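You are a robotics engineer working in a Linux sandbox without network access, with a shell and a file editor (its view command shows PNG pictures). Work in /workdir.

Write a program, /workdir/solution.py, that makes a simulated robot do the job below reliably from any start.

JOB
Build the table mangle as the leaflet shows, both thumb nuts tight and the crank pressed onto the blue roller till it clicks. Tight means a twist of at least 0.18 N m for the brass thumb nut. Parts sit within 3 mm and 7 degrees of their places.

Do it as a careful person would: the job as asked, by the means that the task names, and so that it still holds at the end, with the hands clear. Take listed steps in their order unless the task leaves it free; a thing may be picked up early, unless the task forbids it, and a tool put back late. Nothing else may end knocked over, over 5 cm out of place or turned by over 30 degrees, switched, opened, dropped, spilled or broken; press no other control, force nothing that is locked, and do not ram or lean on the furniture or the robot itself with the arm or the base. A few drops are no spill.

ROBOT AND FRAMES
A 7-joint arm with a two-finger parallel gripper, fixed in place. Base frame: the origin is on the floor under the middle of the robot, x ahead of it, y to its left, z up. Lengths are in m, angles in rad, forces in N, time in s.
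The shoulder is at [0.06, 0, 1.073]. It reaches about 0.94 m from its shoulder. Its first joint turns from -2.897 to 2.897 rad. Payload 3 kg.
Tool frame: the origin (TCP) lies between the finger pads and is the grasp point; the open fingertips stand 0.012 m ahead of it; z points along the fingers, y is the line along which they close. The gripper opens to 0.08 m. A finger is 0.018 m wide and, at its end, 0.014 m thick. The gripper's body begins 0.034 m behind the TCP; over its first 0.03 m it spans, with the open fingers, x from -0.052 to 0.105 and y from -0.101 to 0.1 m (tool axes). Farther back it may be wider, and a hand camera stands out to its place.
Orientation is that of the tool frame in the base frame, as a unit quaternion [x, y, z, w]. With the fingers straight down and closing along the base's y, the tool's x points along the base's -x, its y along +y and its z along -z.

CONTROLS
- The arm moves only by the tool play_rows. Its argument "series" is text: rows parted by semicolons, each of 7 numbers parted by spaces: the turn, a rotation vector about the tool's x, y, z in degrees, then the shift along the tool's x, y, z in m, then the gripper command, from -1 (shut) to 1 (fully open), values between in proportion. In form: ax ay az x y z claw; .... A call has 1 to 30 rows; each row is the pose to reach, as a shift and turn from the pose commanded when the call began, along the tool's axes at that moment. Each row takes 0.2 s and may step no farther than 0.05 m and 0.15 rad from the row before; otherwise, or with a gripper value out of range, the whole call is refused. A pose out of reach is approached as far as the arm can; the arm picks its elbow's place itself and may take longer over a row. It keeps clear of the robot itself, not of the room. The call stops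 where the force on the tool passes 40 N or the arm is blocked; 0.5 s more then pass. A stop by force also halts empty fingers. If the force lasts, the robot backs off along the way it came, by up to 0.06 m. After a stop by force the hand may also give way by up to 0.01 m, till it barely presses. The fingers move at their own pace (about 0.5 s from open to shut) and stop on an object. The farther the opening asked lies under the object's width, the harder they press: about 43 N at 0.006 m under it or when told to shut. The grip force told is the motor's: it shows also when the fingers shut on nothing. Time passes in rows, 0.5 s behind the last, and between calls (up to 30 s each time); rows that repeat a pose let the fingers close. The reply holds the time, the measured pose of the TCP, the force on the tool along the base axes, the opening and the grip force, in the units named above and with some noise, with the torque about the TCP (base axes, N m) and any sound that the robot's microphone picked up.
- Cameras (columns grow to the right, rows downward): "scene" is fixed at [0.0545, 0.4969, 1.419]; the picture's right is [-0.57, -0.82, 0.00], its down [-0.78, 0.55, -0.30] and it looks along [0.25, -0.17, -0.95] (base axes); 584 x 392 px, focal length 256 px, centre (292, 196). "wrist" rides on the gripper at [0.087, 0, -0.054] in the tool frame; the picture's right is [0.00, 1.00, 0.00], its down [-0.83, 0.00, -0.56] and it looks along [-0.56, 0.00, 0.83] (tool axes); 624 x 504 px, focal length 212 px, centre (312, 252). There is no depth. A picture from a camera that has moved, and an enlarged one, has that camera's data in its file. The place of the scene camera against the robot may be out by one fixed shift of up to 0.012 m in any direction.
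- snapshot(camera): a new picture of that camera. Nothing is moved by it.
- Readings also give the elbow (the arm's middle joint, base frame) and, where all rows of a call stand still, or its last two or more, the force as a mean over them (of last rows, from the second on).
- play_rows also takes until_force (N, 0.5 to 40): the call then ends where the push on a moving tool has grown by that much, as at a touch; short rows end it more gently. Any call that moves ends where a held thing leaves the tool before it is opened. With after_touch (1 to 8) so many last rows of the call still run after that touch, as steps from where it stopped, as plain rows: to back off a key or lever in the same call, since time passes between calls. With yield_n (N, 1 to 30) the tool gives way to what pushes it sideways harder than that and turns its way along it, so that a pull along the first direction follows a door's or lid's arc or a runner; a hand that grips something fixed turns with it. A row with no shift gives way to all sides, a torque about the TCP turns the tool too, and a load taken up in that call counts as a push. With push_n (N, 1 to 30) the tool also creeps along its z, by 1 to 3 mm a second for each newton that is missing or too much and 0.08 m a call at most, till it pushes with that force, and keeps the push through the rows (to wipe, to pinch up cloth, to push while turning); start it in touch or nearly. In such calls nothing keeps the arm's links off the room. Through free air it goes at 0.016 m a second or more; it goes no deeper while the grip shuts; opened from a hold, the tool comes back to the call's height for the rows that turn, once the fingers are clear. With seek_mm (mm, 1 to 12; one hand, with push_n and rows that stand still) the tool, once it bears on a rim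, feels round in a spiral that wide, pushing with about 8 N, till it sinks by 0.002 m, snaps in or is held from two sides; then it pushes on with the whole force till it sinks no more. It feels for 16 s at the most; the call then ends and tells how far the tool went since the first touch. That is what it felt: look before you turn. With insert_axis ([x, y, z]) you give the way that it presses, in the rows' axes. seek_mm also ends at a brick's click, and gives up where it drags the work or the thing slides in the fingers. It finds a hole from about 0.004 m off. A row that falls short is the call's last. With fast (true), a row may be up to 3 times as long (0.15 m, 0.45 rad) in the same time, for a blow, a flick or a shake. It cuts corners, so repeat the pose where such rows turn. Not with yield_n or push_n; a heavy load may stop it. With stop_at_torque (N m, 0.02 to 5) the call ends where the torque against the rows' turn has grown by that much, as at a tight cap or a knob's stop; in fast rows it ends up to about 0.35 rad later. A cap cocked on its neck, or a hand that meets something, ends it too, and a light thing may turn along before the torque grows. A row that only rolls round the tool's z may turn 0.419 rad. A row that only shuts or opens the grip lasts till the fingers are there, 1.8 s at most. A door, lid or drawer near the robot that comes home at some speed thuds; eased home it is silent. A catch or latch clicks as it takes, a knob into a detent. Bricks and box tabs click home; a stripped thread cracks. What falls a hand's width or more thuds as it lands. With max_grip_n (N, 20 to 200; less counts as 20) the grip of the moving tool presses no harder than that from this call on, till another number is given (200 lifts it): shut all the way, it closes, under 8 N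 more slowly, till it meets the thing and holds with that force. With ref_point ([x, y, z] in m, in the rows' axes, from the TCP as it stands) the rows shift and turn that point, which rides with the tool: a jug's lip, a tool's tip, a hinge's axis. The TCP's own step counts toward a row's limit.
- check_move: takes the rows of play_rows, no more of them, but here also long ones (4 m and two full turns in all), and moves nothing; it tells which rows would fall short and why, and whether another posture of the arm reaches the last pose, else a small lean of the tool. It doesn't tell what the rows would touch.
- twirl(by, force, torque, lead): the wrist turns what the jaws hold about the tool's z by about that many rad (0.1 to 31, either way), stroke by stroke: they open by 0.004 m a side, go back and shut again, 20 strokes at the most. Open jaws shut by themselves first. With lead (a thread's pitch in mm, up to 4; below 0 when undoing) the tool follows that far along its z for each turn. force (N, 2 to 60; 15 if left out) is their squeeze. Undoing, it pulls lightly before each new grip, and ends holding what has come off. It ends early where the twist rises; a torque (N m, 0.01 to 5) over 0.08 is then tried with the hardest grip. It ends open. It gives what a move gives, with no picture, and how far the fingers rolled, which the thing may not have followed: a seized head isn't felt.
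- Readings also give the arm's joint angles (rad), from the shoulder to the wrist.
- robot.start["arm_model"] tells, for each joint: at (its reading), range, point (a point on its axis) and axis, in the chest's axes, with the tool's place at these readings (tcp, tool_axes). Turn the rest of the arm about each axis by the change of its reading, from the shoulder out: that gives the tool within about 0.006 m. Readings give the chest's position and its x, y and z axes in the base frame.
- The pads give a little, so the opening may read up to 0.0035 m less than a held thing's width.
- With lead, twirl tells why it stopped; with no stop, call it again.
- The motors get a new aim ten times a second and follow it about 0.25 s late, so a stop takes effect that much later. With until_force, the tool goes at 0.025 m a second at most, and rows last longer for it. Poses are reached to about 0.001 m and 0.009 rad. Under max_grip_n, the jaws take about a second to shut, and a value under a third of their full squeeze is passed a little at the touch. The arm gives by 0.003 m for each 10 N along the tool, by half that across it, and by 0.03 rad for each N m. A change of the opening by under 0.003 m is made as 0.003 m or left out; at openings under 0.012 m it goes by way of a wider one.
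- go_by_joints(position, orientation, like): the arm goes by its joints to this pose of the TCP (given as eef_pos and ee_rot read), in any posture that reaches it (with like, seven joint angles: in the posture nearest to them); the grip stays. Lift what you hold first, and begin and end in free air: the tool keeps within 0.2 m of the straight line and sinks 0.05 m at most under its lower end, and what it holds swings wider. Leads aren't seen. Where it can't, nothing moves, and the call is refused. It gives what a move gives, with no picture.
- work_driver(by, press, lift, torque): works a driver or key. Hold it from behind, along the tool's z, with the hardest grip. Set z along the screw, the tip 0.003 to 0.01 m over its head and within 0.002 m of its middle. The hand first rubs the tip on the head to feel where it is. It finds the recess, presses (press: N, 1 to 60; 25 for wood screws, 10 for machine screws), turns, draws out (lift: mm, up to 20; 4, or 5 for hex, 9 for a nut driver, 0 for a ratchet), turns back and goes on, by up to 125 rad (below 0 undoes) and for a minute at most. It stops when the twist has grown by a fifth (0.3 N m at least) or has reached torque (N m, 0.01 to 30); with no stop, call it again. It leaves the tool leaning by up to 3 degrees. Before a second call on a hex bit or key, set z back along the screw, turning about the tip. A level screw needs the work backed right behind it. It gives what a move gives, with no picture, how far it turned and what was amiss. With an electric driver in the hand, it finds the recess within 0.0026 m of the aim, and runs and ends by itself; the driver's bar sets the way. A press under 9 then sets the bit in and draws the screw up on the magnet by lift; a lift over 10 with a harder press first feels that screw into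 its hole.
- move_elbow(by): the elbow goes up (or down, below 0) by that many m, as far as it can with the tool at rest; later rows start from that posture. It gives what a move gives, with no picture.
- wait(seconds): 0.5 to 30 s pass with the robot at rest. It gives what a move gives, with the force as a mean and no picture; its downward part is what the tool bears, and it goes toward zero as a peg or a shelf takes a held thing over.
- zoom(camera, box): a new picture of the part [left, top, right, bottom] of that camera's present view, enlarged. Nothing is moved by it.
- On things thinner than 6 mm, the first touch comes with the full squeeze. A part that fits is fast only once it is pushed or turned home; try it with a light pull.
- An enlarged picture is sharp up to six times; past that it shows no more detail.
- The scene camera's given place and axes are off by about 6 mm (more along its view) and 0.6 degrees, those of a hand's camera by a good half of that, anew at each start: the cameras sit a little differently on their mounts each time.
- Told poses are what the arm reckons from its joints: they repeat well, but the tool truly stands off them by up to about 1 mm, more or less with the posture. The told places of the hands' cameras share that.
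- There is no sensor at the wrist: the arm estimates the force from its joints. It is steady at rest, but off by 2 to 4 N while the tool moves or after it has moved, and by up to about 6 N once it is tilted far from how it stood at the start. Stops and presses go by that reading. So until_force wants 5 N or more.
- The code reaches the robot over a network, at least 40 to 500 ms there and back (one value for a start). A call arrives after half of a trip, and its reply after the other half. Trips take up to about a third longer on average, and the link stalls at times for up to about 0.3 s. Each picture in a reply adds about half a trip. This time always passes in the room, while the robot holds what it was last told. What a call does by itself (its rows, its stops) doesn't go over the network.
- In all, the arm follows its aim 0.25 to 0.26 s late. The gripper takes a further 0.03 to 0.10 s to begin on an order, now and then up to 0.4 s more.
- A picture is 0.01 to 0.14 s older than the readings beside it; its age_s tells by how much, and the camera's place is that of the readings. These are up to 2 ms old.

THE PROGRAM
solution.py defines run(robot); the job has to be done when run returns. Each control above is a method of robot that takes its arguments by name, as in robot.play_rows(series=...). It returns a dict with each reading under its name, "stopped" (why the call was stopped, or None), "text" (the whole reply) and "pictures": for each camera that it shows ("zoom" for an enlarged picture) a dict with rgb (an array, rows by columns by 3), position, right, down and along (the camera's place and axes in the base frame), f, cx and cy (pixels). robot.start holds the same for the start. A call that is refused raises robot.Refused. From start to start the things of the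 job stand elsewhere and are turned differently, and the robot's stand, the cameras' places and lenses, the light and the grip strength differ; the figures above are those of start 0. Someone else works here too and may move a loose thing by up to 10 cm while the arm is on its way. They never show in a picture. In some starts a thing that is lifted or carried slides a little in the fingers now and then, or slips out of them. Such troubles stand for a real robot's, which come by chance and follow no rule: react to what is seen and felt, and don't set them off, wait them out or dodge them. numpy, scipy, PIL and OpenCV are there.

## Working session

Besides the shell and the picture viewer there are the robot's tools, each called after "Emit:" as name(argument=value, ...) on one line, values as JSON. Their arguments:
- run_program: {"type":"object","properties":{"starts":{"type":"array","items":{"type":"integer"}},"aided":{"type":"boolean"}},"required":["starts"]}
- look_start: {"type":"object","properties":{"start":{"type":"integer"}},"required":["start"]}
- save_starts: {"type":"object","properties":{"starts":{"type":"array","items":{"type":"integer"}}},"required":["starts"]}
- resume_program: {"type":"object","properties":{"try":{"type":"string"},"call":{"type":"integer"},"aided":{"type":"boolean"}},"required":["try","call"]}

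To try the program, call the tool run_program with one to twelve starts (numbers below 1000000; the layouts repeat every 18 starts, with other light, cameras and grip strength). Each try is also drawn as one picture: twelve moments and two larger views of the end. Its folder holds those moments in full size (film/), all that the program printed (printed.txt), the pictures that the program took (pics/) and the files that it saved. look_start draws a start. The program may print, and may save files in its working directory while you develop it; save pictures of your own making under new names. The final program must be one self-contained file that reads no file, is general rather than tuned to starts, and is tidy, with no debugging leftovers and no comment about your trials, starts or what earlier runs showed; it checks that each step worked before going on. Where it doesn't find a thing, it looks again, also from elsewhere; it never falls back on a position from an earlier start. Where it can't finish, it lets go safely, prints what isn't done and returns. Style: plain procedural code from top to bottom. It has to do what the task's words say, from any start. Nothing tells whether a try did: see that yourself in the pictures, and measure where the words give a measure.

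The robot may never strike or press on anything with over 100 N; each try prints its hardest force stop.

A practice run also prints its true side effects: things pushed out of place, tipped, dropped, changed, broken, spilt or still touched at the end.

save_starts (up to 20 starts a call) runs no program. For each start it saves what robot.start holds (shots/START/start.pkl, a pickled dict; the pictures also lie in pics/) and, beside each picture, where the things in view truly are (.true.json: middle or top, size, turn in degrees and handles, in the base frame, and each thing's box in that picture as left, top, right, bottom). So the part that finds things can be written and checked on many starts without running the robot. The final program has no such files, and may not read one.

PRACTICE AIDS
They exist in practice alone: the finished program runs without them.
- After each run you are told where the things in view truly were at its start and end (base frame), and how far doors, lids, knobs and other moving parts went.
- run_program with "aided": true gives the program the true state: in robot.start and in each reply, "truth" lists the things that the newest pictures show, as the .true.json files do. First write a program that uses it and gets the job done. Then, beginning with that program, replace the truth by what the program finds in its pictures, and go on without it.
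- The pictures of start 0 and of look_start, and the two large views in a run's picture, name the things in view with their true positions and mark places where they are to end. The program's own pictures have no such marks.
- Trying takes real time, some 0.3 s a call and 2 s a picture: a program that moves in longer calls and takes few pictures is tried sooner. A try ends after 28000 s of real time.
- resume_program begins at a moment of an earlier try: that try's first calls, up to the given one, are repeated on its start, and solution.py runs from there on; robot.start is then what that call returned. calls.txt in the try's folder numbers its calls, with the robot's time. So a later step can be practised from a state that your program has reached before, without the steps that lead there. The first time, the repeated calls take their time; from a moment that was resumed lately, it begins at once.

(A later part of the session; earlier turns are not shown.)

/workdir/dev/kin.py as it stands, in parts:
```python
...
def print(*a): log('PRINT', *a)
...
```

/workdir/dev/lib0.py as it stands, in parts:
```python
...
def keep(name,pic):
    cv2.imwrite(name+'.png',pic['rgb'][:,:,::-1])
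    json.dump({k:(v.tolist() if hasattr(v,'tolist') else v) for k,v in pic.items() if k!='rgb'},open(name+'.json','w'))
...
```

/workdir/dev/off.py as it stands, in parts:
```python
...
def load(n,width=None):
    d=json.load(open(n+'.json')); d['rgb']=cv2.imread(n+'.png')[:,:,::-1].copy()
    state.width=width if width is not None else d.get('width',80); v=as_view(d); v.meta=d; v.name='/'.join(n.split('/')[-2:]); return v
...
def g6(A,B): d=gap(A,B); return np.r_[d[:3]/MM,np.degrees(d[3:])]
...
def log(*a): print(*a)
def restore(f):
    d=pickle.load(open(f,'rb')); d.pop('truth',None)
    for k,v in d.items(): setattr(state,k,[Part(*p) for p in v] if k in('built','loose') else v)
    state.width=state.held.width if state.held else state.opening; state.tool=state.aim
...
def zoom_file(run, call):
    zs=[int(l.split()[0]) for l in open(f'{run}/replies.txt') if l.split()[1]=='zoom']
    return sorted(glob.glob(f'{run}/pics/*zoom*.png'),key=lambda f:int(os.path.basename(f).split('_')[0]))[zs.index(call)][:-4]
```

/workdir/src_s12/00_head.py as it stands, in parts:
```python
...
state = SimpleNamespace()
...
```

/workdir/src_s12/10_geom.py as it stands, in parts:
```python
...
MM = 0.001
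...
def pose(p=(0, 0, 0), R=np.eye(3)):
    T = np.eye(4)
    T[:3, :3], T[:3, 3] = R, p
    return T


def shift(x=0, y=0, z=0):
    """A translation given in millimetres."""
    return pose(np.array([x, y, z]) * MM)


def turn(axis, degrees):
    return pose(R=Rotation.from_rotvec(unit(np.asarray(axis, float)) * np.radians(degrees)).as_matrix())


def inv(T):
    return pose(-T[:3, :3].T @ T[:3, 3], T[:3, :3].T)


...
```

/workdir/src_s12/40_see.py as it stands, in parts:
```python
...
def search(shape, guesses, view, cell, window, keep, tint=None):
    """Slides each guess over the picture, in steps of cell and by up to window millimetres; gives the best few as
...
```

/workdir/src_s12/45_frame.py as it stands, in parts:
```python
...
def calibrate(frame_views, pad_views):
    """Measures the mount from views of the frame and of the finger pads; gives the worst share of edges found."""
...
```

```bash
cd /workdir && cat src/55_room.py src/60_look.py dev/devlib.py
```

```text
# ---------------------------------------------------------------- room for the hand, and ways through it

AMPLE = 30


def clearance(shape, T, other, place):
    """Millimetres between two shapes (a little less near corners), up to AMPLE; below zero they overlap."""
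    least = AMPLE
    to_other = inv(place) @ T
    for moved, fixed, between in (shape, other, to_other), (other, shape, inv(to_other)):
        low, high = fixed["span"] + [[-AMPLE * MM], [AMPLE * MM]]
        corners = apply(between, moved["box"])
        if (corners.min(0) > high).any() or (corners.max(0) < low).any():
            return AMPLE
        points = apply(between, moved["skin"])
        points = points[((points > low) & (points < high)).all(1)]
        if len(points):
            least = min(least, -depth_in(fixed, points).max() / MM)
    return least


def ground():
    """The board, the table, the walls at its ends and what stands behind the board."""
    return [(shape, state.board) for shape in (BOARD, TABLE, BASKETS, *WALLS)] + state.leaflet


def placed(parts):
    return [(SHAPES[part.name], part.T) for part in parts]


def standing(but=None):
    """The parts, the frame and the board's holders, as (shape, pose)."""
    return placed(part for part in state.built + state.loose if part is not but) + [
        (FRAME, state.frame), (HOLDERS, state.board)]


def least_room(shape, T, things):
    return min([AMPLE] + [clearance(shape, T, *thing) for thing in things])


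def hand_room(tool, opening, but=None):
    """The hand's least clearance. The fingers may come close to the ground and to the part named,
    and their own clearance counts double, as their place is well known."""
    return min(least_room(PALM, tool, ground() + standing()),
               2 * least_room(hand_shapes(round(opening))[1], tool, standing(but)))


def room_above(tool):
    """The palm's least clearance on its way down to a pose from high above."""
    return min(least_room(PALM, raised(tool, mm), ground() + standing()) for mm in range(25, 150, 25))


def free_room(tool):
    """The least clearance of the hand and of what it holds."""
    things = ground() + standing()
    moving = [(PALM, tool), (hand_shapes(round(max(state.width, state.opening)))[1], tool)]
    if state.held:
        moving.append((SHAPES[state.held.name], tool @ state.held.T))
    return min(least_room(shape, T, things) for shape, T in moving)


def in_reach(*tools):
    return reach_margins(tools)[1].min() > 0.08


def arm_follows(path):
    return follows(path, state.joints, min(0.04, joint_margin(state.joints) - 0.02))


def raise_elbow():
    """The elbow drifts aside as the arm goes to and fro; this brings it up again."""
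    upright, margin = elbow_up(state.tool)
    sunk = np.diff(arm_chain([state.joints, upright[0]])[2][:, 3, 2])[0]
    if sunk > 0.012 and margin[0] > 0.1 and abs(state.joints[4]) < 1.5:
        note(state.robot.move_elbow(by=float(sunk)))
        log('elbow %.3f' % sunk, state.joints, g6(state.tool, state.aim))  # dev


def glide(goal):
    """Goes straight to a pose, well above everything."""
    for path in crossings(state.aim, goal):
        if arm_follows(path):
            return follow(path)
    raise Trouble("the arm cannot get to a pose")


def keeps_clear(start, path, room):
    return all(free_room(T) >= room for A, B in zip([start] + path, path) for T in line(A, B, 20, 8))


def way_to(goal, then=()):
    """The lowest way to a pose that keeps clear of everything: up, across and down, or straight where it is near.
    It has to leave the arm in a posture in which it can then go on through some further poses."""
    onward = [T for A, B in zip([goal, *then], then) for T in line(A, B, 15)]
    at_start, at_goal, aloft = (min(18, min(map(free_room, poses)) - 1.5)
                                for poses in ([state.aim], [goal], [raised(state.aim, 300), raised(goal, 300)]))
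    mm, degrees = distance(state.aim, goal)
    straight = line(state.aim, goal, 15)
    if mm < 90 and degrees < 20 and arm_follows(straight + onward):
        if keeps_clear(state.aim, straight, min(at_start, at_goal)):
            return straight
    lowest = max(state.aim[2, 3], goal[2, 3])
    for z in lowest, *np.arange(lowest + 0.02, max(lowest + 0.07, state.board[2, 3] + 0.36), 0.02):
        start, end = at_height(state.aim, z), at_height(goal, z)
        up, down = line(state.aim, start, 30), line(end, goal, 25)
        for across in crossings(start, end):
            if arm_follows(up + across + down + onward):
                if not keeps_clear(start, across, aloft):
                    break
                free = keeps_clear(state.aim, up, min(at_start, 1.5)) and keeps_clear(end, down, min(at_goal, 4))
                return up + across + down if free else None
    return None


def easy_poses(near):
    """Upright poses of the tool, in the direction of a pose from the shoulder, at which the arm has much play."""
    out = pose(state.shoulder) @ turn(Z, heading(near[:3, 3] - state.shoulder))
    return [at_height(out @ shift(mm), state.board[2, 3] + height * MM) @ pointing_down(yaw)
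            for height, mm in ((130, 450), (220, 500), (290, 440)) for yaw in (180, 90, -90)]


def stepping_stones(goal):
    """The easy poses from which the arm gets to a pose."""
    stones = easy_poses(goal)
    for easy, joints in zip(stones, elbow_up(stones)[0]):
        end = at_height(goal, max(easy[2, 3], goal[2, 3]))
        room = min(18, least_room(PALM, end, ground()) - 1.5)
        if any(follows(across + line(end, goal, 25), joints, 0.1)
               and all(least_room(PALM, T, ground()) > room for T in across) for across in crossings(easy, end)):
            yield easy


def approachable(tool):
    """Whether the hand can come down to a pose; where it leans far, the arm may have no way into that posture."""
    return room_above(tool) > 6 and (tilt_of(-tool[:3, 2]) < 20 or next(stepping_stones(tool), None) is not None)


def swing_over(goal):
    """Goes by the joints to a pose over the goal, in the posture that suits it best; tells whether there was room."""
    least = min(25, free_room(state.aim) - 1.5)
    for height, roll in product((290, 230, 170, 110), (0, -2, 2)):
        over = at_height(goal, max(goal[2, 3], state.board[2, 3] + height * MM))
        (joints,), (margin,) = elbow_up(goal, roll)
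        joints, on_the_way = track(line(goal, over, 25), joints)
        swing = arm_chain(np.linspace(state.joints, joints, 30))[0]
        if min(margin, on_the_way) > 0.06 and all(free_room(T) > least for T in swing[1:]):
            reply = note(state.robot.go_by_joints(position=over[:3, 3].tolist(), like=joints.tolist(),
                                                  orientation=Rotation.from_matrix(over[:3, :3]).as_quat().tolist()))
            log('SWING', joints, state.joints, g6(state.tool, over))  # dev
            state.aim = state.tool
            check_hold(reply)
            return True
    return False


def way_out():
    """A short way out of a corner: to where the joints have more play and the hand more room and height."""
    upright = Rotation.align_vectors([-Z], [state.aim[:3, 2]])[0].as_rotvec()
    room, best, most = min(8, free_room(state.aim) - 1.5), [], -np.inf
    for x, y, z, share, yaw in product((-35, 0, 35), (-35, 0, 35), (0, 15, 40), (0, 0.4), (-0.45, 0, 0.45)):
        path = line(state.aim, nudge(state.aim, np.r_[x * MM, y * MM, z * MM, share * upright + yaw * Z]), 15)
        joints, least = track(path, state.joints)
        if path and least > min(0.03, joint_margin(state.joints) - 0.02):
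            gain = 100 * min(joint_margin(joints), 0.4) + min(free_room(path[-1]), 25) + z / 5
            if gain > most and keeps_clear(state.aim, path, room):
                best, most = path, gain
    log('WAY OUT', len(best), most)  # dev
    return best


def travel(goal, then=()):
    """Goes to a pose; where the arm cannot get there at once, by way of an easier one or by its joints."""
    tried = []
    for attempt in range(8):
        if free_room(state.aim) > 6:
            raise_elbow()
        if (way := way_to(goal, then)) is not None:
            return follow(way)
        tried.append(state.aim)
        log('DETOUR', state.joints, on_board(state.aim[:3, 3]), on_board(goal[:3, 3]), free_room(goal)); checkpoint()  # dev
        if attempt % 2 == 0 or not swing_over(goal):
            stones = chain(stepping_stones(goal), easy_poses(state.aim))
            ways = (way_to(easy) for easy in stones
                    if free_room(easy) > 18 and all(max(distance(easy, T)) > 5 for T in tried))
            follow(next((way for way in ways if way), None) or way_out())
    raise Trouble("no clear way was found")


def carry_to(goal, then):
    """Carries the held part low over the board till it is in front of its place, and lifts it only there."""
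    front = pose(state.frame[:3, 1] * (-130 * MM - apply(inv(state.frame), goal[:3, 3])[1])) @ goal
    low = at_height(front, state.aim[2, 3] + 10 * MM)
    if goal[2, 3] > low[2, 3] + 60 * MM and distance(low, state.aim)[0] > 80 and free_room(low) > 20:
        follow(way_to(low, [front, goal, *then]) or [])
    travel(goal, then)


def draw_back():
    """Leaves a tight place by the way that the hand came in."""
    if state.way_back is not None:
        (way, start), state.way_back = state.way_back, None
        move(pose(way * max(0, (start - state.aim)[:3, 3] @ way)) @ state.aim, step=10)


def back_out(mm):
    """Draws the open hand back along its fingers."""
    state.way_back = -state.aim[:3, 2], state.aim @ shift(z=-mm)
    draw_back()

# ---------------------------------------------------------------- looking

def pointing_down(yaw, tilt=0):
    """Fingers down, the camera's side toward the heading yaw; a tilt above zero lifts the camera's side."""
    return turn(Z, yaw) @ turn(X, 180) @ turn(Y, tilt)


def extent(name, T):
    return apply(T, SHAPES[name]["box"])


def some_points(part):
    skin = SHAPES[part.name]["skin"]
    return apply(part.T, skin[::1 + len(skin) // 40])


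def in_sight(points, tool, but=None):
    """The share of the points that nothing hides from the hand's camera."""
    return 1 - hidden(points, (tool @ CAMERA)[:3, 3], standing(but)[:-1]).mean()


def look_at(spot, radius, part=None, unlike=None):
    """Two pictures of a spot's surroundings, from two places a little apart that show most of the part there;
    none where the camera cannot get there. Unlike is a view from whose side they are not to be taken."""
    points = spot + box((-radius, radius), (-radius, radius), (-8, 12)) * MM
    targets = some_points(part) if part else spot + box((-8, 8), (-8, 8), (6,)) * MM
    options = []
    for height in np.array([0, 45, 110]) + max(140, 1.6 * radius):
        for slant in 22, 40:
            for yaw in range(0, 360, 30):
                eye = pose(spot) @ turn(Z, yaw) @ shift(height * np.tan(np.radians(slant)), 0, height)
                if unlike is None or unit(unlike.camera[:2, 3] - spot[:2]) @ eye[:2, 0] < 0.2:
                    pair = [eye @ shift(y=side * 0.28 * height) @ pointing_down(0) @ pose(-CAMERA[:3, 3]) for side in ENDS]
                    options.append(SimpleNamespace(cost=height + 3 * slant, pair=pair))
    joints, margins = elbow_up([option.pair for option in options])
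    for option, q, margin in zip(options, joints[::2], margins.reshape(-1, 2).min(1)):
        option.cost += 25 * abs(q[6] - state.joints[6]) + 400 * max(0, 0.22 - margin) if margin > 0.08 else np.inf
    best, least = None, np.inf
    for option in sorted(options, key=lambda option: option.cost):
        if option.cost >= least:
            break
        cost = option.cost + 300 * sum(1 - in_sight(targets, tool, part) for tool in option.pair)
        if cost < least and all(free_room(tool) > 22 and room_above(tool) > 10 for tool in option.pair):
            best, least = option, cost
    views = []
    for tool in sorted(best.pair if best else [], key=lambda tool: distance(tool, state.aim)[0]):
        travel(tool)
        views.append(photo(points, 0))
    return views


def find_frame():
    """Looks down on the bench till the frame shows, then measures it and the camera's mount from three sides."""
    bench = bench_heading(state.robot.start["pictures"])
    for aside, out in (0, 440), (18, 390), (-18, 390), (0, 480), (40, 310), (-40, 310):
        above = pose(state.shoulder) @ turn(Z, bench + aside) @ shift(out, 0, 50) @ pointing_down(180, out / 20 - 12)
        glide(above)
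        view = photo(apply(above, box((-900, 900), (-900, 900), (100,)) * MM))
        guesses = [T for _, T in search(ROUGH_FRAME, frame_guesses(view), view, 4, 50, 6)]
        if not guesses:
            continue
        rough, share, _ = best_fit(FRAME, guesses, [view], trust(30, (0.3, 0.3, 8)), (14, 12, 10, 8, 6, 6))
        log('overview', bench, aside, share)  # dev
        if share > 0.6 and measure_frame(pose(rough[:3, 3]) @ turn(Z, heading(rough[:, 0]))):
            state.board, view.camera = state.frame, view.told @ state.mount
            return find_leaflet(view)
    raise Trouble("the mangle's frame was not found")


def measure_frame(rough):
    facing = heading(state.shoulder - rough[:3, 3])
    front = heading(-rough[:, 1])
    front += 180 * (np.cos(np.radians(front - facing)) < 0)
    frame_views, pad_views = [], []
    for side in 0, -70, 70:
        tool = pose(rough[:3, 3]) @ turn(Z, front) @ shift(15, 1.6 * side, 290) @ pointing_down(side)
        if not in_reach(tool):
            return False
        glide(tool)
        frame_views.append(photo(apply(rough, FRAME["corners"]), 8 if side else 22))
        if side:
            set_opening(70 if side < 0 else 30)
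            pad_views.append(photo(apply(state.tool, hand_shapes(round(state.width))[0]["corners"]), 8))
            state.opening = FULL_OPENING
        else:
            guesses = [raised(rough, z) @ shift(y=-9) @ turn(Z, half + yaw) @ shift(y=9)
                       for z in range(-36, 37, 9) for half in (0, 180) for yaw in range(-6, 7, 2)]
            guesses = [T for _, T in search(ROUGH_FRAME, guesses, frame_views[0], 2, 30, 4)]
            rough, share, _ = best_fit(FRAME, guesses, frame_views, trust(20, (1, 1, 5)), (6, 4, 3, 2, 1.5))
            if share < 0.6:
                return False
    state.frame = rough
    return calibrate(frame_views, pad_views) > 0.5


def find_leaflet(view):
    """Measures where the leaflet stands, for the hand to keep clear of it; looks again from elsewhere if need be."""
    guesses = [state.board @ shift(x, y, -BOARD_HEIGHT) @ turn(Z, yaw)
               for x in range(-140, 221, 40) for y in range(70, 211, 20) for yaw in range(-24, 25, 3)]
    for aside in 0, -130, 130, 0:
        found = [T for _, T in search(LEAFLET, guesses, view, 4, 16, 40)] or guesses[:1]
        T, share, _ = best_fit(LEAFLET, found, [view], trust((30, 30, 0.3), (0.1, 0.1, 8)), (14, 12, 10, 8, 6, 6),
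                               [(FRAME, state.frame)])
        log('leaflet %.2f' % share, g6(T, state.frame), on_board(T[:3, 3]))  # dev
        if share > 0.7:
            state.leaflet = [(LEAFLET_STAND, T)]
            return
        glide(state.board @ shift(aside, -120, 330) @ pointing_down(-90, 10))
        view = photo(apply(state.board, box((-400, 450), (0, 300), (0, 260)) * MM))
    raise Trouble("the leaflet, which the hand has to keep clear of, was not found")


def survey_views(aside):
    """Three overlapping pictures of the whole board from above; the camera stands aside by so many millimetres."""
    views = []
    for x in sorted((-270, 30, 320), reverse=bool(on_board(state.tool[:3, 3])[0] > 30)):
        tools = [state.board @ shift(x * inward + aside, y, 360) @ pointing_down(-90, tilt) @ pose(-CAMERA[:3, 3])
                 for inward, y, tilt in ((1, -160, 20), (1, -170, 10), (0.85, -190, 0), (0.7, -220, 0))]
        travel(next((tool for tool in tools if in_reach(tool)), tools[-1]))
        views.append(photo(apply(state.board, box((x - 225, x + 225), (-335, 110), (0,)) * MM), 0))
        views[-1].odd = standing_out(views[-1])
    return views

# ---- dev helpers
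import json, os, time
np.set_printoptions(precision=2, suppress=True, linewidth=190)
TRUTH = []; CP = None
NAME = {'mangle gutter':'gutter','drive roller':'blue roller','coil spring':'spring','mangle top bar':'top bar','brass thumb nut':'thumb nut','black roller crank':'crank'}
def g6(A, B): d = gap(A, B); return np.r_[d[:3] / MM, np.degrees(d[3:])].round(1)
def log(*a):
    with open('log.txt', 'a') as f: print('[%d]' % getattr(state, 'calls', 0), *a, file=f)
def show(view, shape, T, back=0):
    im = view.rgb[:, :, ::-1].copy()
    if shape is not None:
        for p in edge_points(SHAPES[shape] if isinstance(shape, str) else shape, T, view, view.screens)[1]:
            cv2.circle(im, tuple(int(round(x * 8)) for x in p - .5), 7, (0, 255, 0), -1, cv2.LINE_AA, 3)
    cv2.imwrite('s%03d.jpg' % (state.calls - back), im)
def keep_view(v, name, **extra):
    cv2.imwrite(name + '.png', v.rgb[:, :, ::-1])
    json.dump(dict(position=v.told[:3,3].tolist(), right=v.told[:3,0].tolist(), down=v.told[:3,1].tolist(), along=v.told[:3,2].tolist(), f=v.f, cx=v.centre[0], cy=v.centre[1], width=state.width, **extra), open(name + '.json', 'w'))
def keep_views(views, name):
    for i, v in enumerate(views): keep_view(v, '%s%03d_%d' % (name, state.calls, i))
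    checkpoint(quiet=True)
def checkpoint(quiet=False):
    import pickle
    d = {k: getattr(state, k) for k in ('mount','frame','aim','opening','focal','arm','shoulder','grey','calls','way_back','faults','surveys','unfound','joints','failed','leaflet','board') if hasattr(state, k)}
    d.update(built=[(p.name, p.T) for p in state.built], loose=[(p.name, p.T) for p in state.loose], held=state.held, truth=TRUTH, slipped=state.slipped and (state.slipped.name, state.slipped.T))
    pickle.dump(d, open('cp%03d.pkl' % state.calls, 'wb'))
    if not quiet: log('CHECKPOINT cpu %.0f' % time.process_time())
def nearest_truth(p, name=None):
    ts = [t for t in TRUTH if t['call'] >= state.calls - 2 and t['n'] in SHAPES and name in (None, t['n'])]
    return min(ts, key=lambda t: np.linalg.norm(t['centre'] - p)) if ts else None
def seen_log(best, score, spot, views):
    p = centre_of(best) if best else spot; t = nearest_truth(p)
    log('match', best and best.name, '%.2f' % score, on_board(p).round(), best and 'lean %.0f' % lean_of(best.name, best.T), t and 'truth %s T%d %s' % (t['n'], t['tilt'], ((p - t['centre']) / MM).round(1)))
    show(views[1], best and best.name, best and best.T)
    if not best or score < .7 or (t and t['n'] != best.name): keep_views(views, 'close')
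def built_log(part, step, rel, share, views, T, frame):
    t = nearest_truth(centre_of(part), part.name); o = offset_of(rel, step); F = [u for u in TRUTH if 'frame' in u['n']]
    tr = ''
    if t and F:
        R = state.frame[:3, :3]; tr = 'truth %s T%d' % ((((np.array(t['centre']) - F[0]['centre']) @ R) / MM + [0, -9, 79] - apply(step.place, middle_of(part.name)) / MM).round(1), t['tilt'])
    log('SITS %s %.2f' % (part.name, share), o[0].round(1), '%.1f' % o[1], tr, 'frame', g6(inv(state.frame) @ frame @ step.place, step.place)[:3]); show(views[1], part.name, T)
    if share < .6: keep_views(views, 'sits')
class Spy:
    def __init__(s, r): s.r = r; s.start = r.start; s.Refused = r.Refused; state.calls = 0; s.eat(r.start)
    def eat(s, rep):
        for t in rep.get('truth') or []:
            n = NAME.get(t['name'], t['name'])
            TRUTH[:] = [u for u in TRUTH if not (u['n'] == n and (n not in SMALL or np.linalg.norm(np.subtract(u['centre'], t['centre'])) < .01))] + [dict(t, n=n, call=state.calls)]
        return rep
    def __getattr__(s, n):
        def f(**k):
            state.calls += 1; rep = s.eat(getattr(s.r, n)(**k))
            with open('replies.txt', 'a') as g: print(state.calls, n, {a: b for a, b in k.items() if a != 'series'}, rep['text'].replace('\n', ' | ') if n != 'zoom' else '', file=g)
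            if n != 'zoom':
                tail = rep['text'].split('chest axes')[-1].partition('\n')[2].replace('\n', ' | ')
                tail = ' | '.join(t for t in tail.split(' | ') if not t.startswith('stops so far'))
                if tail and n != 'twirl' and not ('until_force' in k and tail.startswith('stopped in row') and 'grown' in tail and 'heard' not in tail): log('   TEXT', tail[:200])
            return rep
        return f
def resume(robot):
    import pickle, base64
    d = pickle.loads(base64.b64decode(CP))
    vars(state).update(robot=robot, heard='', unfound=None, slipped=None, failed=[]); note(robot.start)
    TRUTH[:] = d.pop('truth', TRUTH); d.pop('joints', None)
    for k, v in d.items(): setattr(state, k, [Part(*p) for p in v] if k in ('built', 'loose') else v and Part(*v) if k == 'slipped' else v)
def report():
    log('END', state.faults, 'cpu %.0f' % time.process_time(), 't', state.reply['t'])
```

```bash
cd /workdir && cat dev/lg.sh; ls runs/041_start115 | head -30; sh dev/lg.sh 041_start115 1 70 230
```

```text
#!/bin/sh
# usage: lg.sh rundir first last : log lines of calls first..last without the noise
awk -v a=${2:-0} -v b=${3:-99999} '{n=substr($1,2)+0} n>=a&&n<=b' /workdir/runs/$1/log.txt | grep -v "^\[[0-9]*\]    \(still\|brass\|black\|spring\|thumb\|crank\|gutter\|plain\|blue\|top\|feed\)\|CHECKPOINT\|TEXT stops so far: [0-9]*, the hardest at [0-9]* N$\|TEXT stopped in row [0-9]*: the force on the tool changed" | sed 's/stopped in row .*tool  /STOP /' | cut -c1-${4:-170}
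calls.txt
close054_0.json
close054_0.png
close054_1.json
close054_1.png
cp012.pkl
cp018.pkl
cp054.pkl
cp112.pkl
cp152.pkl
cp213.pkl
cp258.pkl
cp332.pkl
cp377.pkl
cp434.pkl
cp476.pkl
film
film.png
log.txt
pics
printed.txt
replies.txt
s022.jpg
s026.jpg
s030.jpg
s034.jpg
s038.jpg
s042.jpg
s046.jpg
s050.jpg
[2] overview -0.4066941816236014 0 0.8366961469900781
[12] calibrated [0.83 0.8  0.75 0.66 0.79] chi 48 [-0.1  2.  -8.6  0.4  0.1  0.6]
[12] calibrated [0.83 0.78 0.75 0.66 0.79] chi 42 [-0.1  2.  -8.6  0.4  0.1  0.6]
[12] leaflet 0.88 [151.4 -54.3  -8.9   0.    0.   -8.5] [ 51.66 152.32  -9.01]
[12] ===== 0 gutter
[18] frame in survey 0.85 [-0.6 -0.7 -0.9 -0.   0.  -0.1]
[18]    large gutter 0.98 [   1. -182.    7.]
[18]    large feed shelf 0.95 [-230. -181.   28.]
[18]    large top bar 0.95 [-245.   53.   13.]
[18]    large plain roller 0.88 [316.  12.  19.]
[18]    large blue roller 0.83 [327. -63.  18.]
[18] survey, large done; missing ['brass bearing', 'brass bearing', 'black bearing', 'black bearing', 'spring', 'spring', 'thumb nut', 'thumb nut', 'crank']
[18] spot [ 258. -186.    8.] len 103 area 2845 [] ['brass bearing', 'black bearing', 'spring', 'thumb nut', 'crank']
[22] match crank 0.82 [ 266. -191.   10.] lean 0 truth crank T89 [ 1.1  0.  -1.1]
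[22] spot [-102. -259.    8.] len 39 area 1533 [] ['brass bearing', 'black bearing', 'spring', 'thumb nut']
[26] match thumb nut 0.95 [-103. -260.    9.] lean 0 truth thumb nut T0 [0.4 1.8 0. ]
[26] spot [  35. -255.    8.] len 35 area 1348 [] ['brass bearing', 'black bearing', 'spring', 'thumb nut']
[30] match brass bearing 0.89 [  34. -255.    8.] lean 0 truth brass bearing T0 [ 1.8  1.1 -0.2]
[30] spot [-130. -149.    8.] len 36 area 1211 [] ['black bearing', 'spring']
[34] match black bearing 0.95 [-134. -148.   13.] lean 0 truth black bearing T0 [ 1.1  1.9 -0.1]
[34] spot [-313. -190.    8.] len 34 area 1151 [] ['brass bearing', 'black bearing', 'spring', 'thumb nut']
[38] match brass bearing 0.88 [-314. -189.    8.] lean 0 truth brass bearing T0 [ 0.9  2.1 -0.1]
[38] spot [-367.  -66.    8.] len 36 area 990 [] ['black bearing', 'spring', 'thumb nut']
[42] match thumb nut 0.95 [-369.  -65.    9.] lean 0 truth thumb nut T0 [ 1.   2.  -0.7]
[42] spot [-380. -234.    8.] len 34 area 869 [] ['black bearing', 'spring']
[46] match spring 0.90 [-378. -233.   12.] lean 0 truth spring T0 [ 0.5  2.4 -1.1]
[46] spot [-304. -105.    8.] len 34 area 770 [] ['black bearing', 'spring']
[50] match black bearing 0.94 [-305. -105.   12.] lean 0 truth black bearing T0 [ 1.   2.8 -1.2]
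[50] spot [-262. -264.    8.] len 35 area 187 [] ['spring']
[54] match None 0.50 [-262. -264.    8.] None truth brass bearing T0 [-75.1 -48.7  -0.1]
[54] spot [-169.  -63.    8.] len 30 area 149 [] ['spring']
[58] match spring 0.95 [-171.  -62.   12.] lean 0 truth spring T0 [ 1.1  1.2 -1.1]
[58] survey done; missing []
[62] match gutter 0.91 [  -1. -182.    8.] lean 0 truth gutter T0 [ 1.4  0.7 -1.6]
[66] match feed shelf 0.76 [-231. -180.   28.] lean 0 truth feed shelf T0 [ 0.9  1.2 -1.7]
[66] grip gutter [47.  0. 20.] [0. 1. 0.] tilt 8 69.4
[68] hover fit 0.85 [-1.2 -0.9 -0.7  0.2 -0.2 -0.1]
[70] feel 30.0 left -0.3 F [ 1.   0.  -0.9] None [-1.2 -0.2 -0.3  0.1 -0.1  0.2]
```

```bash
cd /workdir && sh dev/lg.sh 041_start115 70 160 220; cat dev/o_cal.py dev/off.py; for d in runs/041_*; do echo $d $(grep calibrated $d/log.txt | tail -1); done
```

```text
[70] feel 30.0 left -0.3 F [ 1.   0.  -0.9] None [-1.2 -0.2 -0.3  0.1 -0.1  0.2]
[71] gripped w 55.1 of 55.4 F [ 1.6 -0.2 -0.8] [-0.3  1.  -0.3 -0.1 -0.1  0.2]
[72] swung 0.67/0.67 [-0.2 -0.9 -0.3 -0.   0.3  0.5]
[72] in hand 0.67/0.86 w 55.1 [-0.2 -0.9 -0.3 -0.   0.3  0.5] [ 0.9 -0.1 -2.5  0.2  0.1  0. ]
[73] seat room 1.6
[75] swung 0.79/0.77 [ 0.3  0.   1.3 -0.   1.3  0.1]
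[75] in hand 0.79/0.89 w 55.1 [ 0.   0.   0.  -0.   0.   0.1] [-3.   0.  -1.4 -0.2 -3.8  0.1]
[76] frame here 0.80 [-0.2 -1.1  0.1  0.   0.   0.1]
[84] feel 75.0 left -0.1 F [ 0.1  0.5 -1.4] None [-0.   0.1  0.4  0.   0.  -0. ]
[85] frame here 0.86 [-0.1 -1.7  0.   0.2  0.1 -0. ]
[88]    TEXT stopped in row 3: the force on the tool passed its limit at 40 N (the readings are from after the stop); the commanded pose is now the measured one
[88] feel 26.3 left 3.7 F [ 0.5 -0.5  0.4] STOP [ 0.1  0.6  3.7 -0.3  0.   0.1]
[89] feel 3.7 left 3.7 F [-1.  -2.1  6.5] None [ 0.1  0.6  3.7 -0.3 -0.1  0.1]
[92] feel 8.7 left 3.8 F [-1.4  1.   6.7] None [-1.1  0.1  3.8 -0.3  0.   0.1]
[92] feel 0.0 left 3.8 F [-1.4  1.   6.7] None [-1.1  0.1  3.8 -0.3  0.   0.1]
[95] feel 8.8 left 3.6 F [ 0.5 -2.2  0.4] STOP [-0.9  0.1  3.6 -0.3  0.   0.1]
[96] feel 3.6 left 3.6 F [-3.6 -2.   9.4] None [-0.9  0.1  3.6 -0.3  0.   0.1]
[99] feel 8.6 left 3.8 F [ 3.2 -1.4  8.5] None [-1.2  1.   3.8 -0.3  0.   0.1]
[99] feel 0.0 left 3.8 F [ 3.2 -1.4  8.5] None [-1.2  1.   3.8 -0.3  0.   0.1]
[102] feel 8.8 left 3.8 F [ 1.4 -1.3  0.5] STOP [-0.5  0.8  3.8 -0.3  0.   0.1]
[103] feel 3.8 left 3.8 F [ 1.4 -1.7  0.7] STOP [-0.4  0.8  3.8 -0.3  0.   0.1]
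[106] feel 8.8 left 3.8 F [ 1.7 -0.1  0.5] STOP [-1.1  0.7  3.8 -0.3  0.   0.1]
[107] feel 3.8 left 3.8 F [-1.5 -0.3  8.3] None [-1.1  0.8  3.8 -0.3  0.   0.1]
[110] feel 8.8 left 7.6 F [1.7 0.7 0. ] STOP [-0.7  1.6  7.6  0.1  0.   0. ]
[111] feel 7.6 left 7.6 F [ 1.3 -1.8  0.1] STOP [-0.6  1.2  7.6  0.1 -0.1  0.2]
[112] TROUBLE the gutter did not go in
[115] whole frame 0.83 [-0.3 -0.1  0.2 -0.  -0.   0.3]
[115] seat room 1.6
[118] swung 0.84/0.82 [ 0.3  0.   1.3 -0.   1.4  0.1]
[118] in hand 0.84/0.90 w 55.1 [-0.   0.  -0.  -0.   0.1  0.1] [-2.3 -0.   0.  -0.  -1.8  0.1]
[119] frame here 0.77 [-0.2 -0.9  0.2  0.1  0.1  0. ]
[127] feel 75.0 left -0.0 F [ 1.2 -0.9 -1. ] None [ 0.6  0.   0.2  0.1  0.1 -0.2]
[128] frame here 0.86 [-0.  -1.8 -0.   0.2  0.1 -0. ]
[131] feel 25.6 left 4.2 F [-1.2 -1.5  7.9] None [ 0.8 -0.2  4.2 -0.1  0.1 -0.3]
[131] feel 0.0 left 4.2 F [-1.2 -1.5  7.9] None [ 0.8 -0.2  4.2 -0.1  0.1 -0.3]
[134] feel 9.2 left 4.2 F [-0.8  0.2  5.9] None [ 0.2  0.5  4.2 -0.1  0.1 -0. ]
[134] feel 0.0 left 4.2 F [-0.8  0.2  5.9] None [ 0.2  0.5  4.2 -0.1  0.1 -0. ]
[137] feel 9.2 left 4.0 F [ 1.2 -0.4  8.2] None [ 0.5  0.4  4.  -0.1  0.1 -0.2]
[137] feel 0.0 left 4.0 F [ 1.2 -0.4  8.2] None [ 0.5  0.4  4.  -0.1  0.1 -0.2]
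[140] feel 9.0 left 4.2 F [ 3.  -1.5  4.8] None [ 0.6  1.3  4.2  0.1  0.1 -0. ]
[140] feel 0.0 left 4.2 F [ 3.  -1.5  4.8] None [ 0.6  1.3  4.2  0.1  0.1 -0. ]
[143] feel 9.2 left 4.2 F [-1.  -2.4  6.9] None [ 0.4  0.2  4.2 -0.1  0.1 -0.2]
[143] feel 0.0 left 4.2 F [-1.  -2.4  6.9] None [ 0.4  0.2  4.2 -0.1  0.1 -0.2]
[146]    TEXT stopped in row 3: the force on the tool passed its limit at 40 N (the readings are from after the stop); the commanded pose is now the measured one
[146] feel 9.2 left 4.3 F [ 0.6 -1.4 -0.2] STOP [ 0.4  0.3  4.3  0.1  0.2 -0.2]
[147] feel 4.3 left 4.0 F [-0.9 -0.7  9. ] None [ 0.2  0.5  4.  -0.3  0.1 -0.2]
[150] feel 9.0 left 7.8 F [2.1 0.2 0. ] STOP [ 0.4  0.8  7.8  0.4  0.1 -0.1]
[151] feel 7.8 left 7.6 F [ 1.5 -0.9  0.5] STOP [ 0.6  0.8  7.6  0.8  0.  -0.3]
[152] TROUBLE the gutter did not go in
[153] put down gutter [ 130.8  -227.39   17.76] tilt 8 lean 1
[156] feel 20.0 left 1.7 F [ 1.4 -0.9 -0.2] STOP [-0.1  0.5  1.7  0.3 -0.  -0.3]
[160] whole frame 0.83 [-0.1 -0.4  0.4 -0.  -0.  -0. ]
exec(open('/workdir/dev/off.py').read())
for d in sorted(glob.glob('data/*')):
    state.mount=np.eye(4); F=true_frame(d); t=time.time(); v=load(d+'/over')
    G=search(ROUGH_FRAME,frame_guesses(v),v,4,50,6)
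    T,sh,H=best_fit(FRAME,G,[v],trust(30,[.3,.3,8]),(14,12,10,8,6,6)); print(d,'spot %.2f'%sh,g6(T,F),'%.1fs'%(time.time()-t))
    fv=[load(d+f'/cal{i}') for i in range(3)]; pv=[load(d+f'/fing{i}') for i in (70,30)]
    G=search(ROUGH_FRAME,[raised(T,z)@shift(0,-9,0)@turn(Z,a+b)@shift(0,9,0) for z in range(-36,37,9) for a in (0,180) for b in range(-6,7,2)],fv[0],2,30,4)
    T,sh,H=best_fit(FRAME,G,fv[:1],trust(20,[1,1,5]),(6,4,3,2,1.5))
    state.frame=T; sh2=calibrate(fv,pv)
    print('   %.2f'%sh,np.array(sh2),'M',g6(state.mount,np.eye(4)),'F',g6(state.frame,F),'chi %.1f'%(state.misses**2).sum(),'%.1fs'%(time.time()-t))
    np.save(f'dev/cal/{d[5:]}.npy',[state.mount,state.frame])
import sys,json,glob,os,time,pickle
for f in sorted(glob.glob('/workdir/src/[0-8]*.py')): exec(compile(open(f).read(),f,'exec'))
np.set_printoptions(precision=2,suppress=True,linewidth=190)
_s=pickle.load(open('/workdir/shots/0/start.pkl','rb'))
state.arm={k:np.array(v) for k,v in _s['arm_model'].items()}; state.arm['chest']=np.array(_s['chest position']); state.shoulder=state.arm['chest']+state.arm['point'][0]
state.mount=np.eye(4); state.focal=212; state.leaflet=[]
def load(n,width=None):
    d=json.load(open(n+'.json')); d['rgb']=cv2.imread(n+'.png')[:,:,::-1].copy()
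    state.width=width if width is not None else d.get('width',80); v=as_view(d); v.meta=d; v.name='/'.join(n.split('/')[-2:]); return v
def true_frame(d):
    f=[t for t in json.load(open(d+'/truth.json')) if 'frame' in t['name']][0]
    return pose([*f['centre'][:2],.729])@turn(Z,f['yaw'])@shift(0,9,0)
def use(d):
    state.mount,state.frame=np.load(f'/workdir/dev/cal/{os.path.basename(d)}.npy')
def overlay(v,items,screens=()):
    im=v.rgb[:,:,::-1].copy()
    for shape,T in items:
        Q,px,n=edge_points(shape,T,v,[*v.screens,*screens])
        for p in px: cv2.circle(im,tuple(int(round(x*8)) for x in p-.5),7,(0,255,0),-1,cv2.LINE_AA,3)
    cv2.putText(im,getattr(v,'name',''),(4,16),0,.55,(0,255,255),1); return im
def sheet(ims,cols,sc=1,out='/workdir/dev/t.png'):
    ims=[cv2.resize(i,None,fx=sc,fy=sc,interpolation=cv2.INTER_AREA) for i in ims]
    h=max(i.shape[0] for i in ims); w=max(i.shape[1] for i in ims)
    ims=[np.pad(i,((0,h-i.shape[0]),(0,w-i.shape[1]),(0,0))) for i in ims]
    while len(ims)%cols: ims.append(ims[0]*0)
    cv2.imwrite(out,np.vstack([np.hstack(ims[i:i+cols]) for i in range(0,len(ims),cols)]))
def g6(A,B): d=gap(A,B); return np.r_[d[:3]/MM,np.degrees(d[3:])]
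NAME={'mangle gutter':'gutter','drive roller':'blue roller','coil spring':'spring','mangle top bar':'top bar','brass thumb nut':'thumb nut','black roller crank':'crank'}
def truths(d):
    out=[]
    for t in json.load(open(d+'/truth.json')):
        n=NAME.get(t['name'],t['name'])
        if n in SHAPES: out.append((n,np.array(t['centre']),t))
    return out
def mosaic(d,i):
    a,b=load(f'{d}/survey{i}0'),load(f'{d}/survey{i}1'); f=a.f*.75
    def span(v): return (np.array([[0,0],[624,504]])-v.centre)/v.f
    lo=np.minimum(span(a)[0],span(b)[0]); hi=np.maximum(span(a)[1],span(b)[1]); lo[0]=max(span(a)[0,0],span(b)[0,0]); hi[0]=min(span(a)[1,0],span(b)[1,0])
    size=((hi-lo)*f).astype(int); g=np.stack(np.meshgrid(np.arange(size[0]),np.arange(size[1])),-1)+.5; flat=g/f+lo
    im=sample(a.rgb,flat*a.f+a.centre); pb=flat*b.f+b.centre; m=inside(b,pb,0)&~inside(a,flat*a.f+a.centre,0); im[m]=sample(b.rgb,pb)[m]
    state.width=80; v=as_view(dict(a.meta,rgb=im,f=f,cx=-lo[0]*f,cy=-lo[1]*f)); v.name=f'{d[-2:]}/{i}'; return v
def log(*a): print(*a)
def restore(f):
    d=pickle.load(open(f,'rb')); d.pop('truth',None)
    for k,v in d.items(): setattr(state,k,[Part(*p) for p in v] if k in('built','loose') else v)
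    state.width=state.held.width if state.held else state.opening; state.tool=state.aim
def paths(f):
    for l in open(f):
        q0,aim,ser,q1=json.loads(l); aim=np.array(aim)
        rows=[np.array(r.split(),float) for r in ser.split(';')]
        yield np.array(q0),[aim@pose(r[3:6],Rotation.from_rotvec(np.radians(r[:3])).as_matrix()) for r in rows],np.array(q1)
def seen_log(*a): pass
def show(*a): pass
def keep_views(*a): pass
def built_log(*a): pass
def checkpoint(*a): pass
def zoom_file(run, call):
    zs=[int(l.split()[0]) for l in open(f'{run}/replies.txt') if l.split()[1]=='zoom']
    return sorted(glob.glob(f'{run}/pics/*zoom*.png'),key=lambda f:int(os.path.basename(f).split('_')[0]))[zs.index(call)][:-4]
runs/041_start108 [12] calibrated [0.85 0.84 0.79 0.75 0.8 ] chi 10 [-4.1 -0.6 0.6 0. 0. 0. ]
runs/041_start109 [12] calibrated [0.85 0.84 0.8 0.71 0.79] chi 18 [ 0.4 -0.3 -4.3 0.2 0. -0.1]
runs/041_start111 [12] calibrated [0.84 0.79 0.81 0.72 0.79] chi 10 [ 0.5 -2.2 0. -0.2 -0. 0. ]
runs/041_start112 [12] calibrated [0.87 0.77 0.73 0.65 0.78] chi 22 [ 3.9 0.6 -7.8 0.2 -0.1 0.1]
runs/041_start113 [12] calibrated [0.85 0.85 0.8 0.72 0.79] chi 8 [-4. 1.3 6.1 -0.3 0.2 -0.1]
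runs/041_start115 [12] calibrated [0.83 0.78 0.75 0.66 0.79] chi 42 [-0.1 2. -8.6 0.4 0.1 0.6]
runs/041_start117 [12] calibrated [0.86 0.83 0.75 0.72 0.79] chi 12 [-1.8 3.1 -3.7 0. -0.2 0.2]
runs/041_start118 [12] calibrated [0.84 0.82 0.77 0.73 0.78] chi 8 [-1.3 4.1 4.2 0.3 -0.1 0.3]
runs/041_start120 [12] calibrated [0.87 0.8 0.81 0.75 0.8 ] chi 7 [ 0.1 -0.8 3.6 -0. -0.3 -0.6]
runs/041_start121 [12] calibrated [0.84 0.81 0.76 0.76 0.77] chi 6 [-1.6 0. 0.1 0. -0. 0.3]
runs/041_start122 [12] calibrated [0.84 0.81 0.79 0.73 0.8 ] chi 14 [-3. -0.7 0.1 0.1 0.1 0.1]
runs/041_start124 [12] calibrated [0.85 0.76 0.75 0.68 0.78] chi 8 [ 0.5 -0.9 2. 0.1 0.2 0. ]
```

```bash
cd /workdir && ls runs/041_start115/pics | head -12 && cat > dev/cal2.py <<'EOF'
exec(open('/workdir/dev/off.py').read())
import re
def widths(run):
    w={}; cur=80
    for l in open(f'{run}/replies.txt'):
        m=re.search(r'grip_width: ([0-9.]+)',l)
        if m: cur=float(m.group(1))*1000
        w[int(l.split()[0])]=cur
    return w
def cal_views(run):
    zs=[int(l.split()[0]) for l in open(f'{run}/replies.txt') if l.split()[1]=='zoom']
    w=widths(run); n=int(re.search(r'\[(\d+)\] calibrated',open(run+'/log.txt').read()).group(1))
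    zs=[z for z in zs if z<=n][-5:]
    vs=[load(zoom_file(run,z),w[z]) for z in zs]
    return [vs[0],vs[1],vs[3]],[vs[2],vs[4]]
if __name__=='__main__':
  for run in sys.argv[1:]:
    restore(sorted(glob.glob(run+'/cp*.pkl'))[0]); F0=state.frame
    d=pickle.load(open(sorted(glob.glob(run+'/cp*.pkl'))[0],'rb'))
    f=[t for t in d['truth'] if 'frame' in t['n']][0]; F=pose([*f['centre'][:2],.729])@turn(Z,f['yaw'])@shift(0,9,0)
    fv,pv=cal_views(run); state.mount=np.eye(4)
    old=adjust_mount; keep=[]
    def adjust_mount(a,b):
        m=old(a,b); keep[:]=[m,list(a),list(b)]; return m
    calibrate(fv,pv); adjust_mount=old
    print(run,'F err',g6(state.frame,F),'w',[round(v.meta.get('width',0),1) for v in pv], 'f',state.focal)
    m=keep[0]; print((m[:36].reshape(6,6)**2).sum(1))
    for v,T,H in keep[1]: print('  frame',g6(v.told@state.mount@inv(v.camera)@T,state.frame), np.sqrt(np.diag(np.linalg.inv(H)))[:3]/MM)
    for v,T,H in keep[2]: print('  pads',g6(inv(v.tool)@v.told@state.mount@inv(v.camera)@T,np.eye(4)), np.sqrt(np.diag(np.linalg.inv(H)))[:3]/MM)
EOF
timeout 500 python dev/cal2.py runs/041_start115 runs/041_start112 runs/041_start109 runs/041_start113 runs/041_start121
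```

```text
000_scene.json
000_scene.png
000_wrist.json
000_wrist.png
002_zoom.json
002_zoom.png
004_zoom.json
004_zoom.png
007_zoom.json
007_zoom.png
009_zoom.json
009_zoom.png
calibrated [0.83 0.8  0.75 0.66 0.8 ] chi 49 [-0.07  2.04 -8.6   0.39  0.13  0.58]
calibrated [0.83 0.78 0.75 0.66 0.79] chi 42 [-0.08  2.02 -8.59  0.38  0.15  0.61]
runs/041_start115 F err [ 1.35  0.08 -1.11 -0.01 -0.02  0.  ] w [0, 0] f 211.8
[ 1.86  7.9  21.34  1.43  1.1   7.03]
  frame [ 0.07  0.36  0.42 -0.03 -0.06  0.03] [0.07 0.08 0.16]
  frame [ 0.31 -0.75  0.1   0.04 -0.21  0.01] [0.07 0.17 0.25]
  frame [-0.25  0.19 -0.42 -0.38 -0.22 -0.04] [0.07 0.18 0.25]
  pads [ 0.11 -0.03 -0.06 -0.27  0.06  0.25] [0.09 0.09 0.07]
  pads [-0.05 -0.    0.06 -0.05  0.06  0.47] [0.04 0.09 0.07]
calibrated [0.87 0.76 0.73 0.66 0.78] chi 23 [ 3.87  0.56 -7.75  0.18 -0.06  0.04]
calibrated [0.87 0.76 0.73 0.66 0.78] chi 22 [ 3.87  0.57 -7.75  0.19 -0.06  0.06]
runs/041_start112 F err [-0.34  1.09 -0.3   0.02 -0.01  0.02] w [0, 0] f 211.8
[2.67 4.15 5.77 1.1  2.21 4.89]
  frame [-0.34 -0.33  0.46  0.07 -0.05 -0.02] [0.08 0.08 0.18]
  frame [ 0.17  0.37 -0.36  0.16 -0.05 -0.02] [0.13 0.12 0.25]
  frame [ 0.26  0.05 -0.03  0.14 -0.17  0.04] [0.13 0.16 0.27]
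  pads [ 0.12  0.02 -0.09 -0.05  0.06  0.05] [0.09 0.1  0.07]
  pads [-0.18 -0.02  0.12  0.17  0.05  0.19] [0.04 0.09 0.07]
calibrated [0.85 0.84 0.81 0.72 0.79] chi 20 [ 0.42 -0.28 -4.3   0.19  0.01 -0.07]
calibrated [0.85 0.84 0.8  0.72 0.79] chi 19 [ 0.42 -0.29 -4.29  0.19  0.01 -0.07]
runs/041_start109 F err [ 0.1   1.75  0.35  0.02 -0.    0.06] w [0, 0] f 211.8
[2.64 4.13 9.82 0.27 0.11 1.33]
  frame [-0.15 -0.1   0.49  0.1   0.09  0.01] [0.07 0.07 0.16]
  frame [-0.07  0.18 -0.64  0.15  0.02  0.  ] [0.13 0.11 0.24]
  frame [ 0.24  0.04  0.21  0.26 -0.14  0.01] [0.12 0.14 0.26]
  pads [-0.06  0.02  0.01 -0.02 -0.03 -0.08] [0.08 0.08 0.06]
  pads [ 0.03 -0.01 -0.01  0.05 -0.07  0.02] [0.04 0.08 0.06]
calibrated [0.85 0.86 0.8  0.72 0.78] chi 8 [-4.04  1.27  6.05 -0.31  0.21 -0.13]
calibrated [0.85 0.86 0.79 0.72 0.79] chi 8 [-4.04  1.27  6.05 -0.31  0.2  -0.15]
runs/041_start113 F err [ 0.12  0.09  0.05  0.   -0.   -0.32] w [0, 0] f 211.8
[0.62 1.4  0.39 0.91 0.92 4.05]
  frame [-0.11 -0.05  0.21 -0.02  0.04  0.04] [0.07 0.08 0.16]
  frame [ 0.03 -0.13 -0.33  0.04 -0.08 -0.04] [0.13 0.1  0.23]
  frame [ 0.14  0.16  0.11  0.01 -0.04  0.01] [0.11 0.14 0.25]
  pads [ 0.09 -0.   -0.06 -0.01 -0.06 -0.15] [0.06 0.08 0.05]
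  pads [-0.1   0.01  0.07  0.02 -0.11 -0.12] [0.04 0.07 0.05]
calibrated [0.85 0.82 0.77 0.76 0.77] chi 6 [-1.55  0.04  0.13  0.02 -0.03  0.28]
calibrated [0.84 0.81 0.76 0.76 0.77] chi 6 [-1.55  0.04  0.14  0.01 -0.02  0.29]
runs/041_start121 F err [-1.    0.09 -0.84  0.01  0.   -0.07] w [0, 0] f 211.8
[1.3  0.96 2.2  0.69 0.64 0.48]
  frame [-0.25 -0.11  0.39  0.01  0.07  0.03] [0.08 0.08 0.17]
  frame [ 0.3   0.   -0.36  0.03  0.03 -0.01] [0.14 0.12 0.25]
  frame [-0.05  0.15 -0.09  0.13 -0.06 -0.01] [0.11 0.14 0.25]
  pads [ 0.08 -0.03 -0.05 -0.12 -0.04  0.06] [0.07 0.08 0.06]
  pads [-0.09  0.01  0.06 -0.06 -0.03  0.09] [0.04 0.08 0.06]
```

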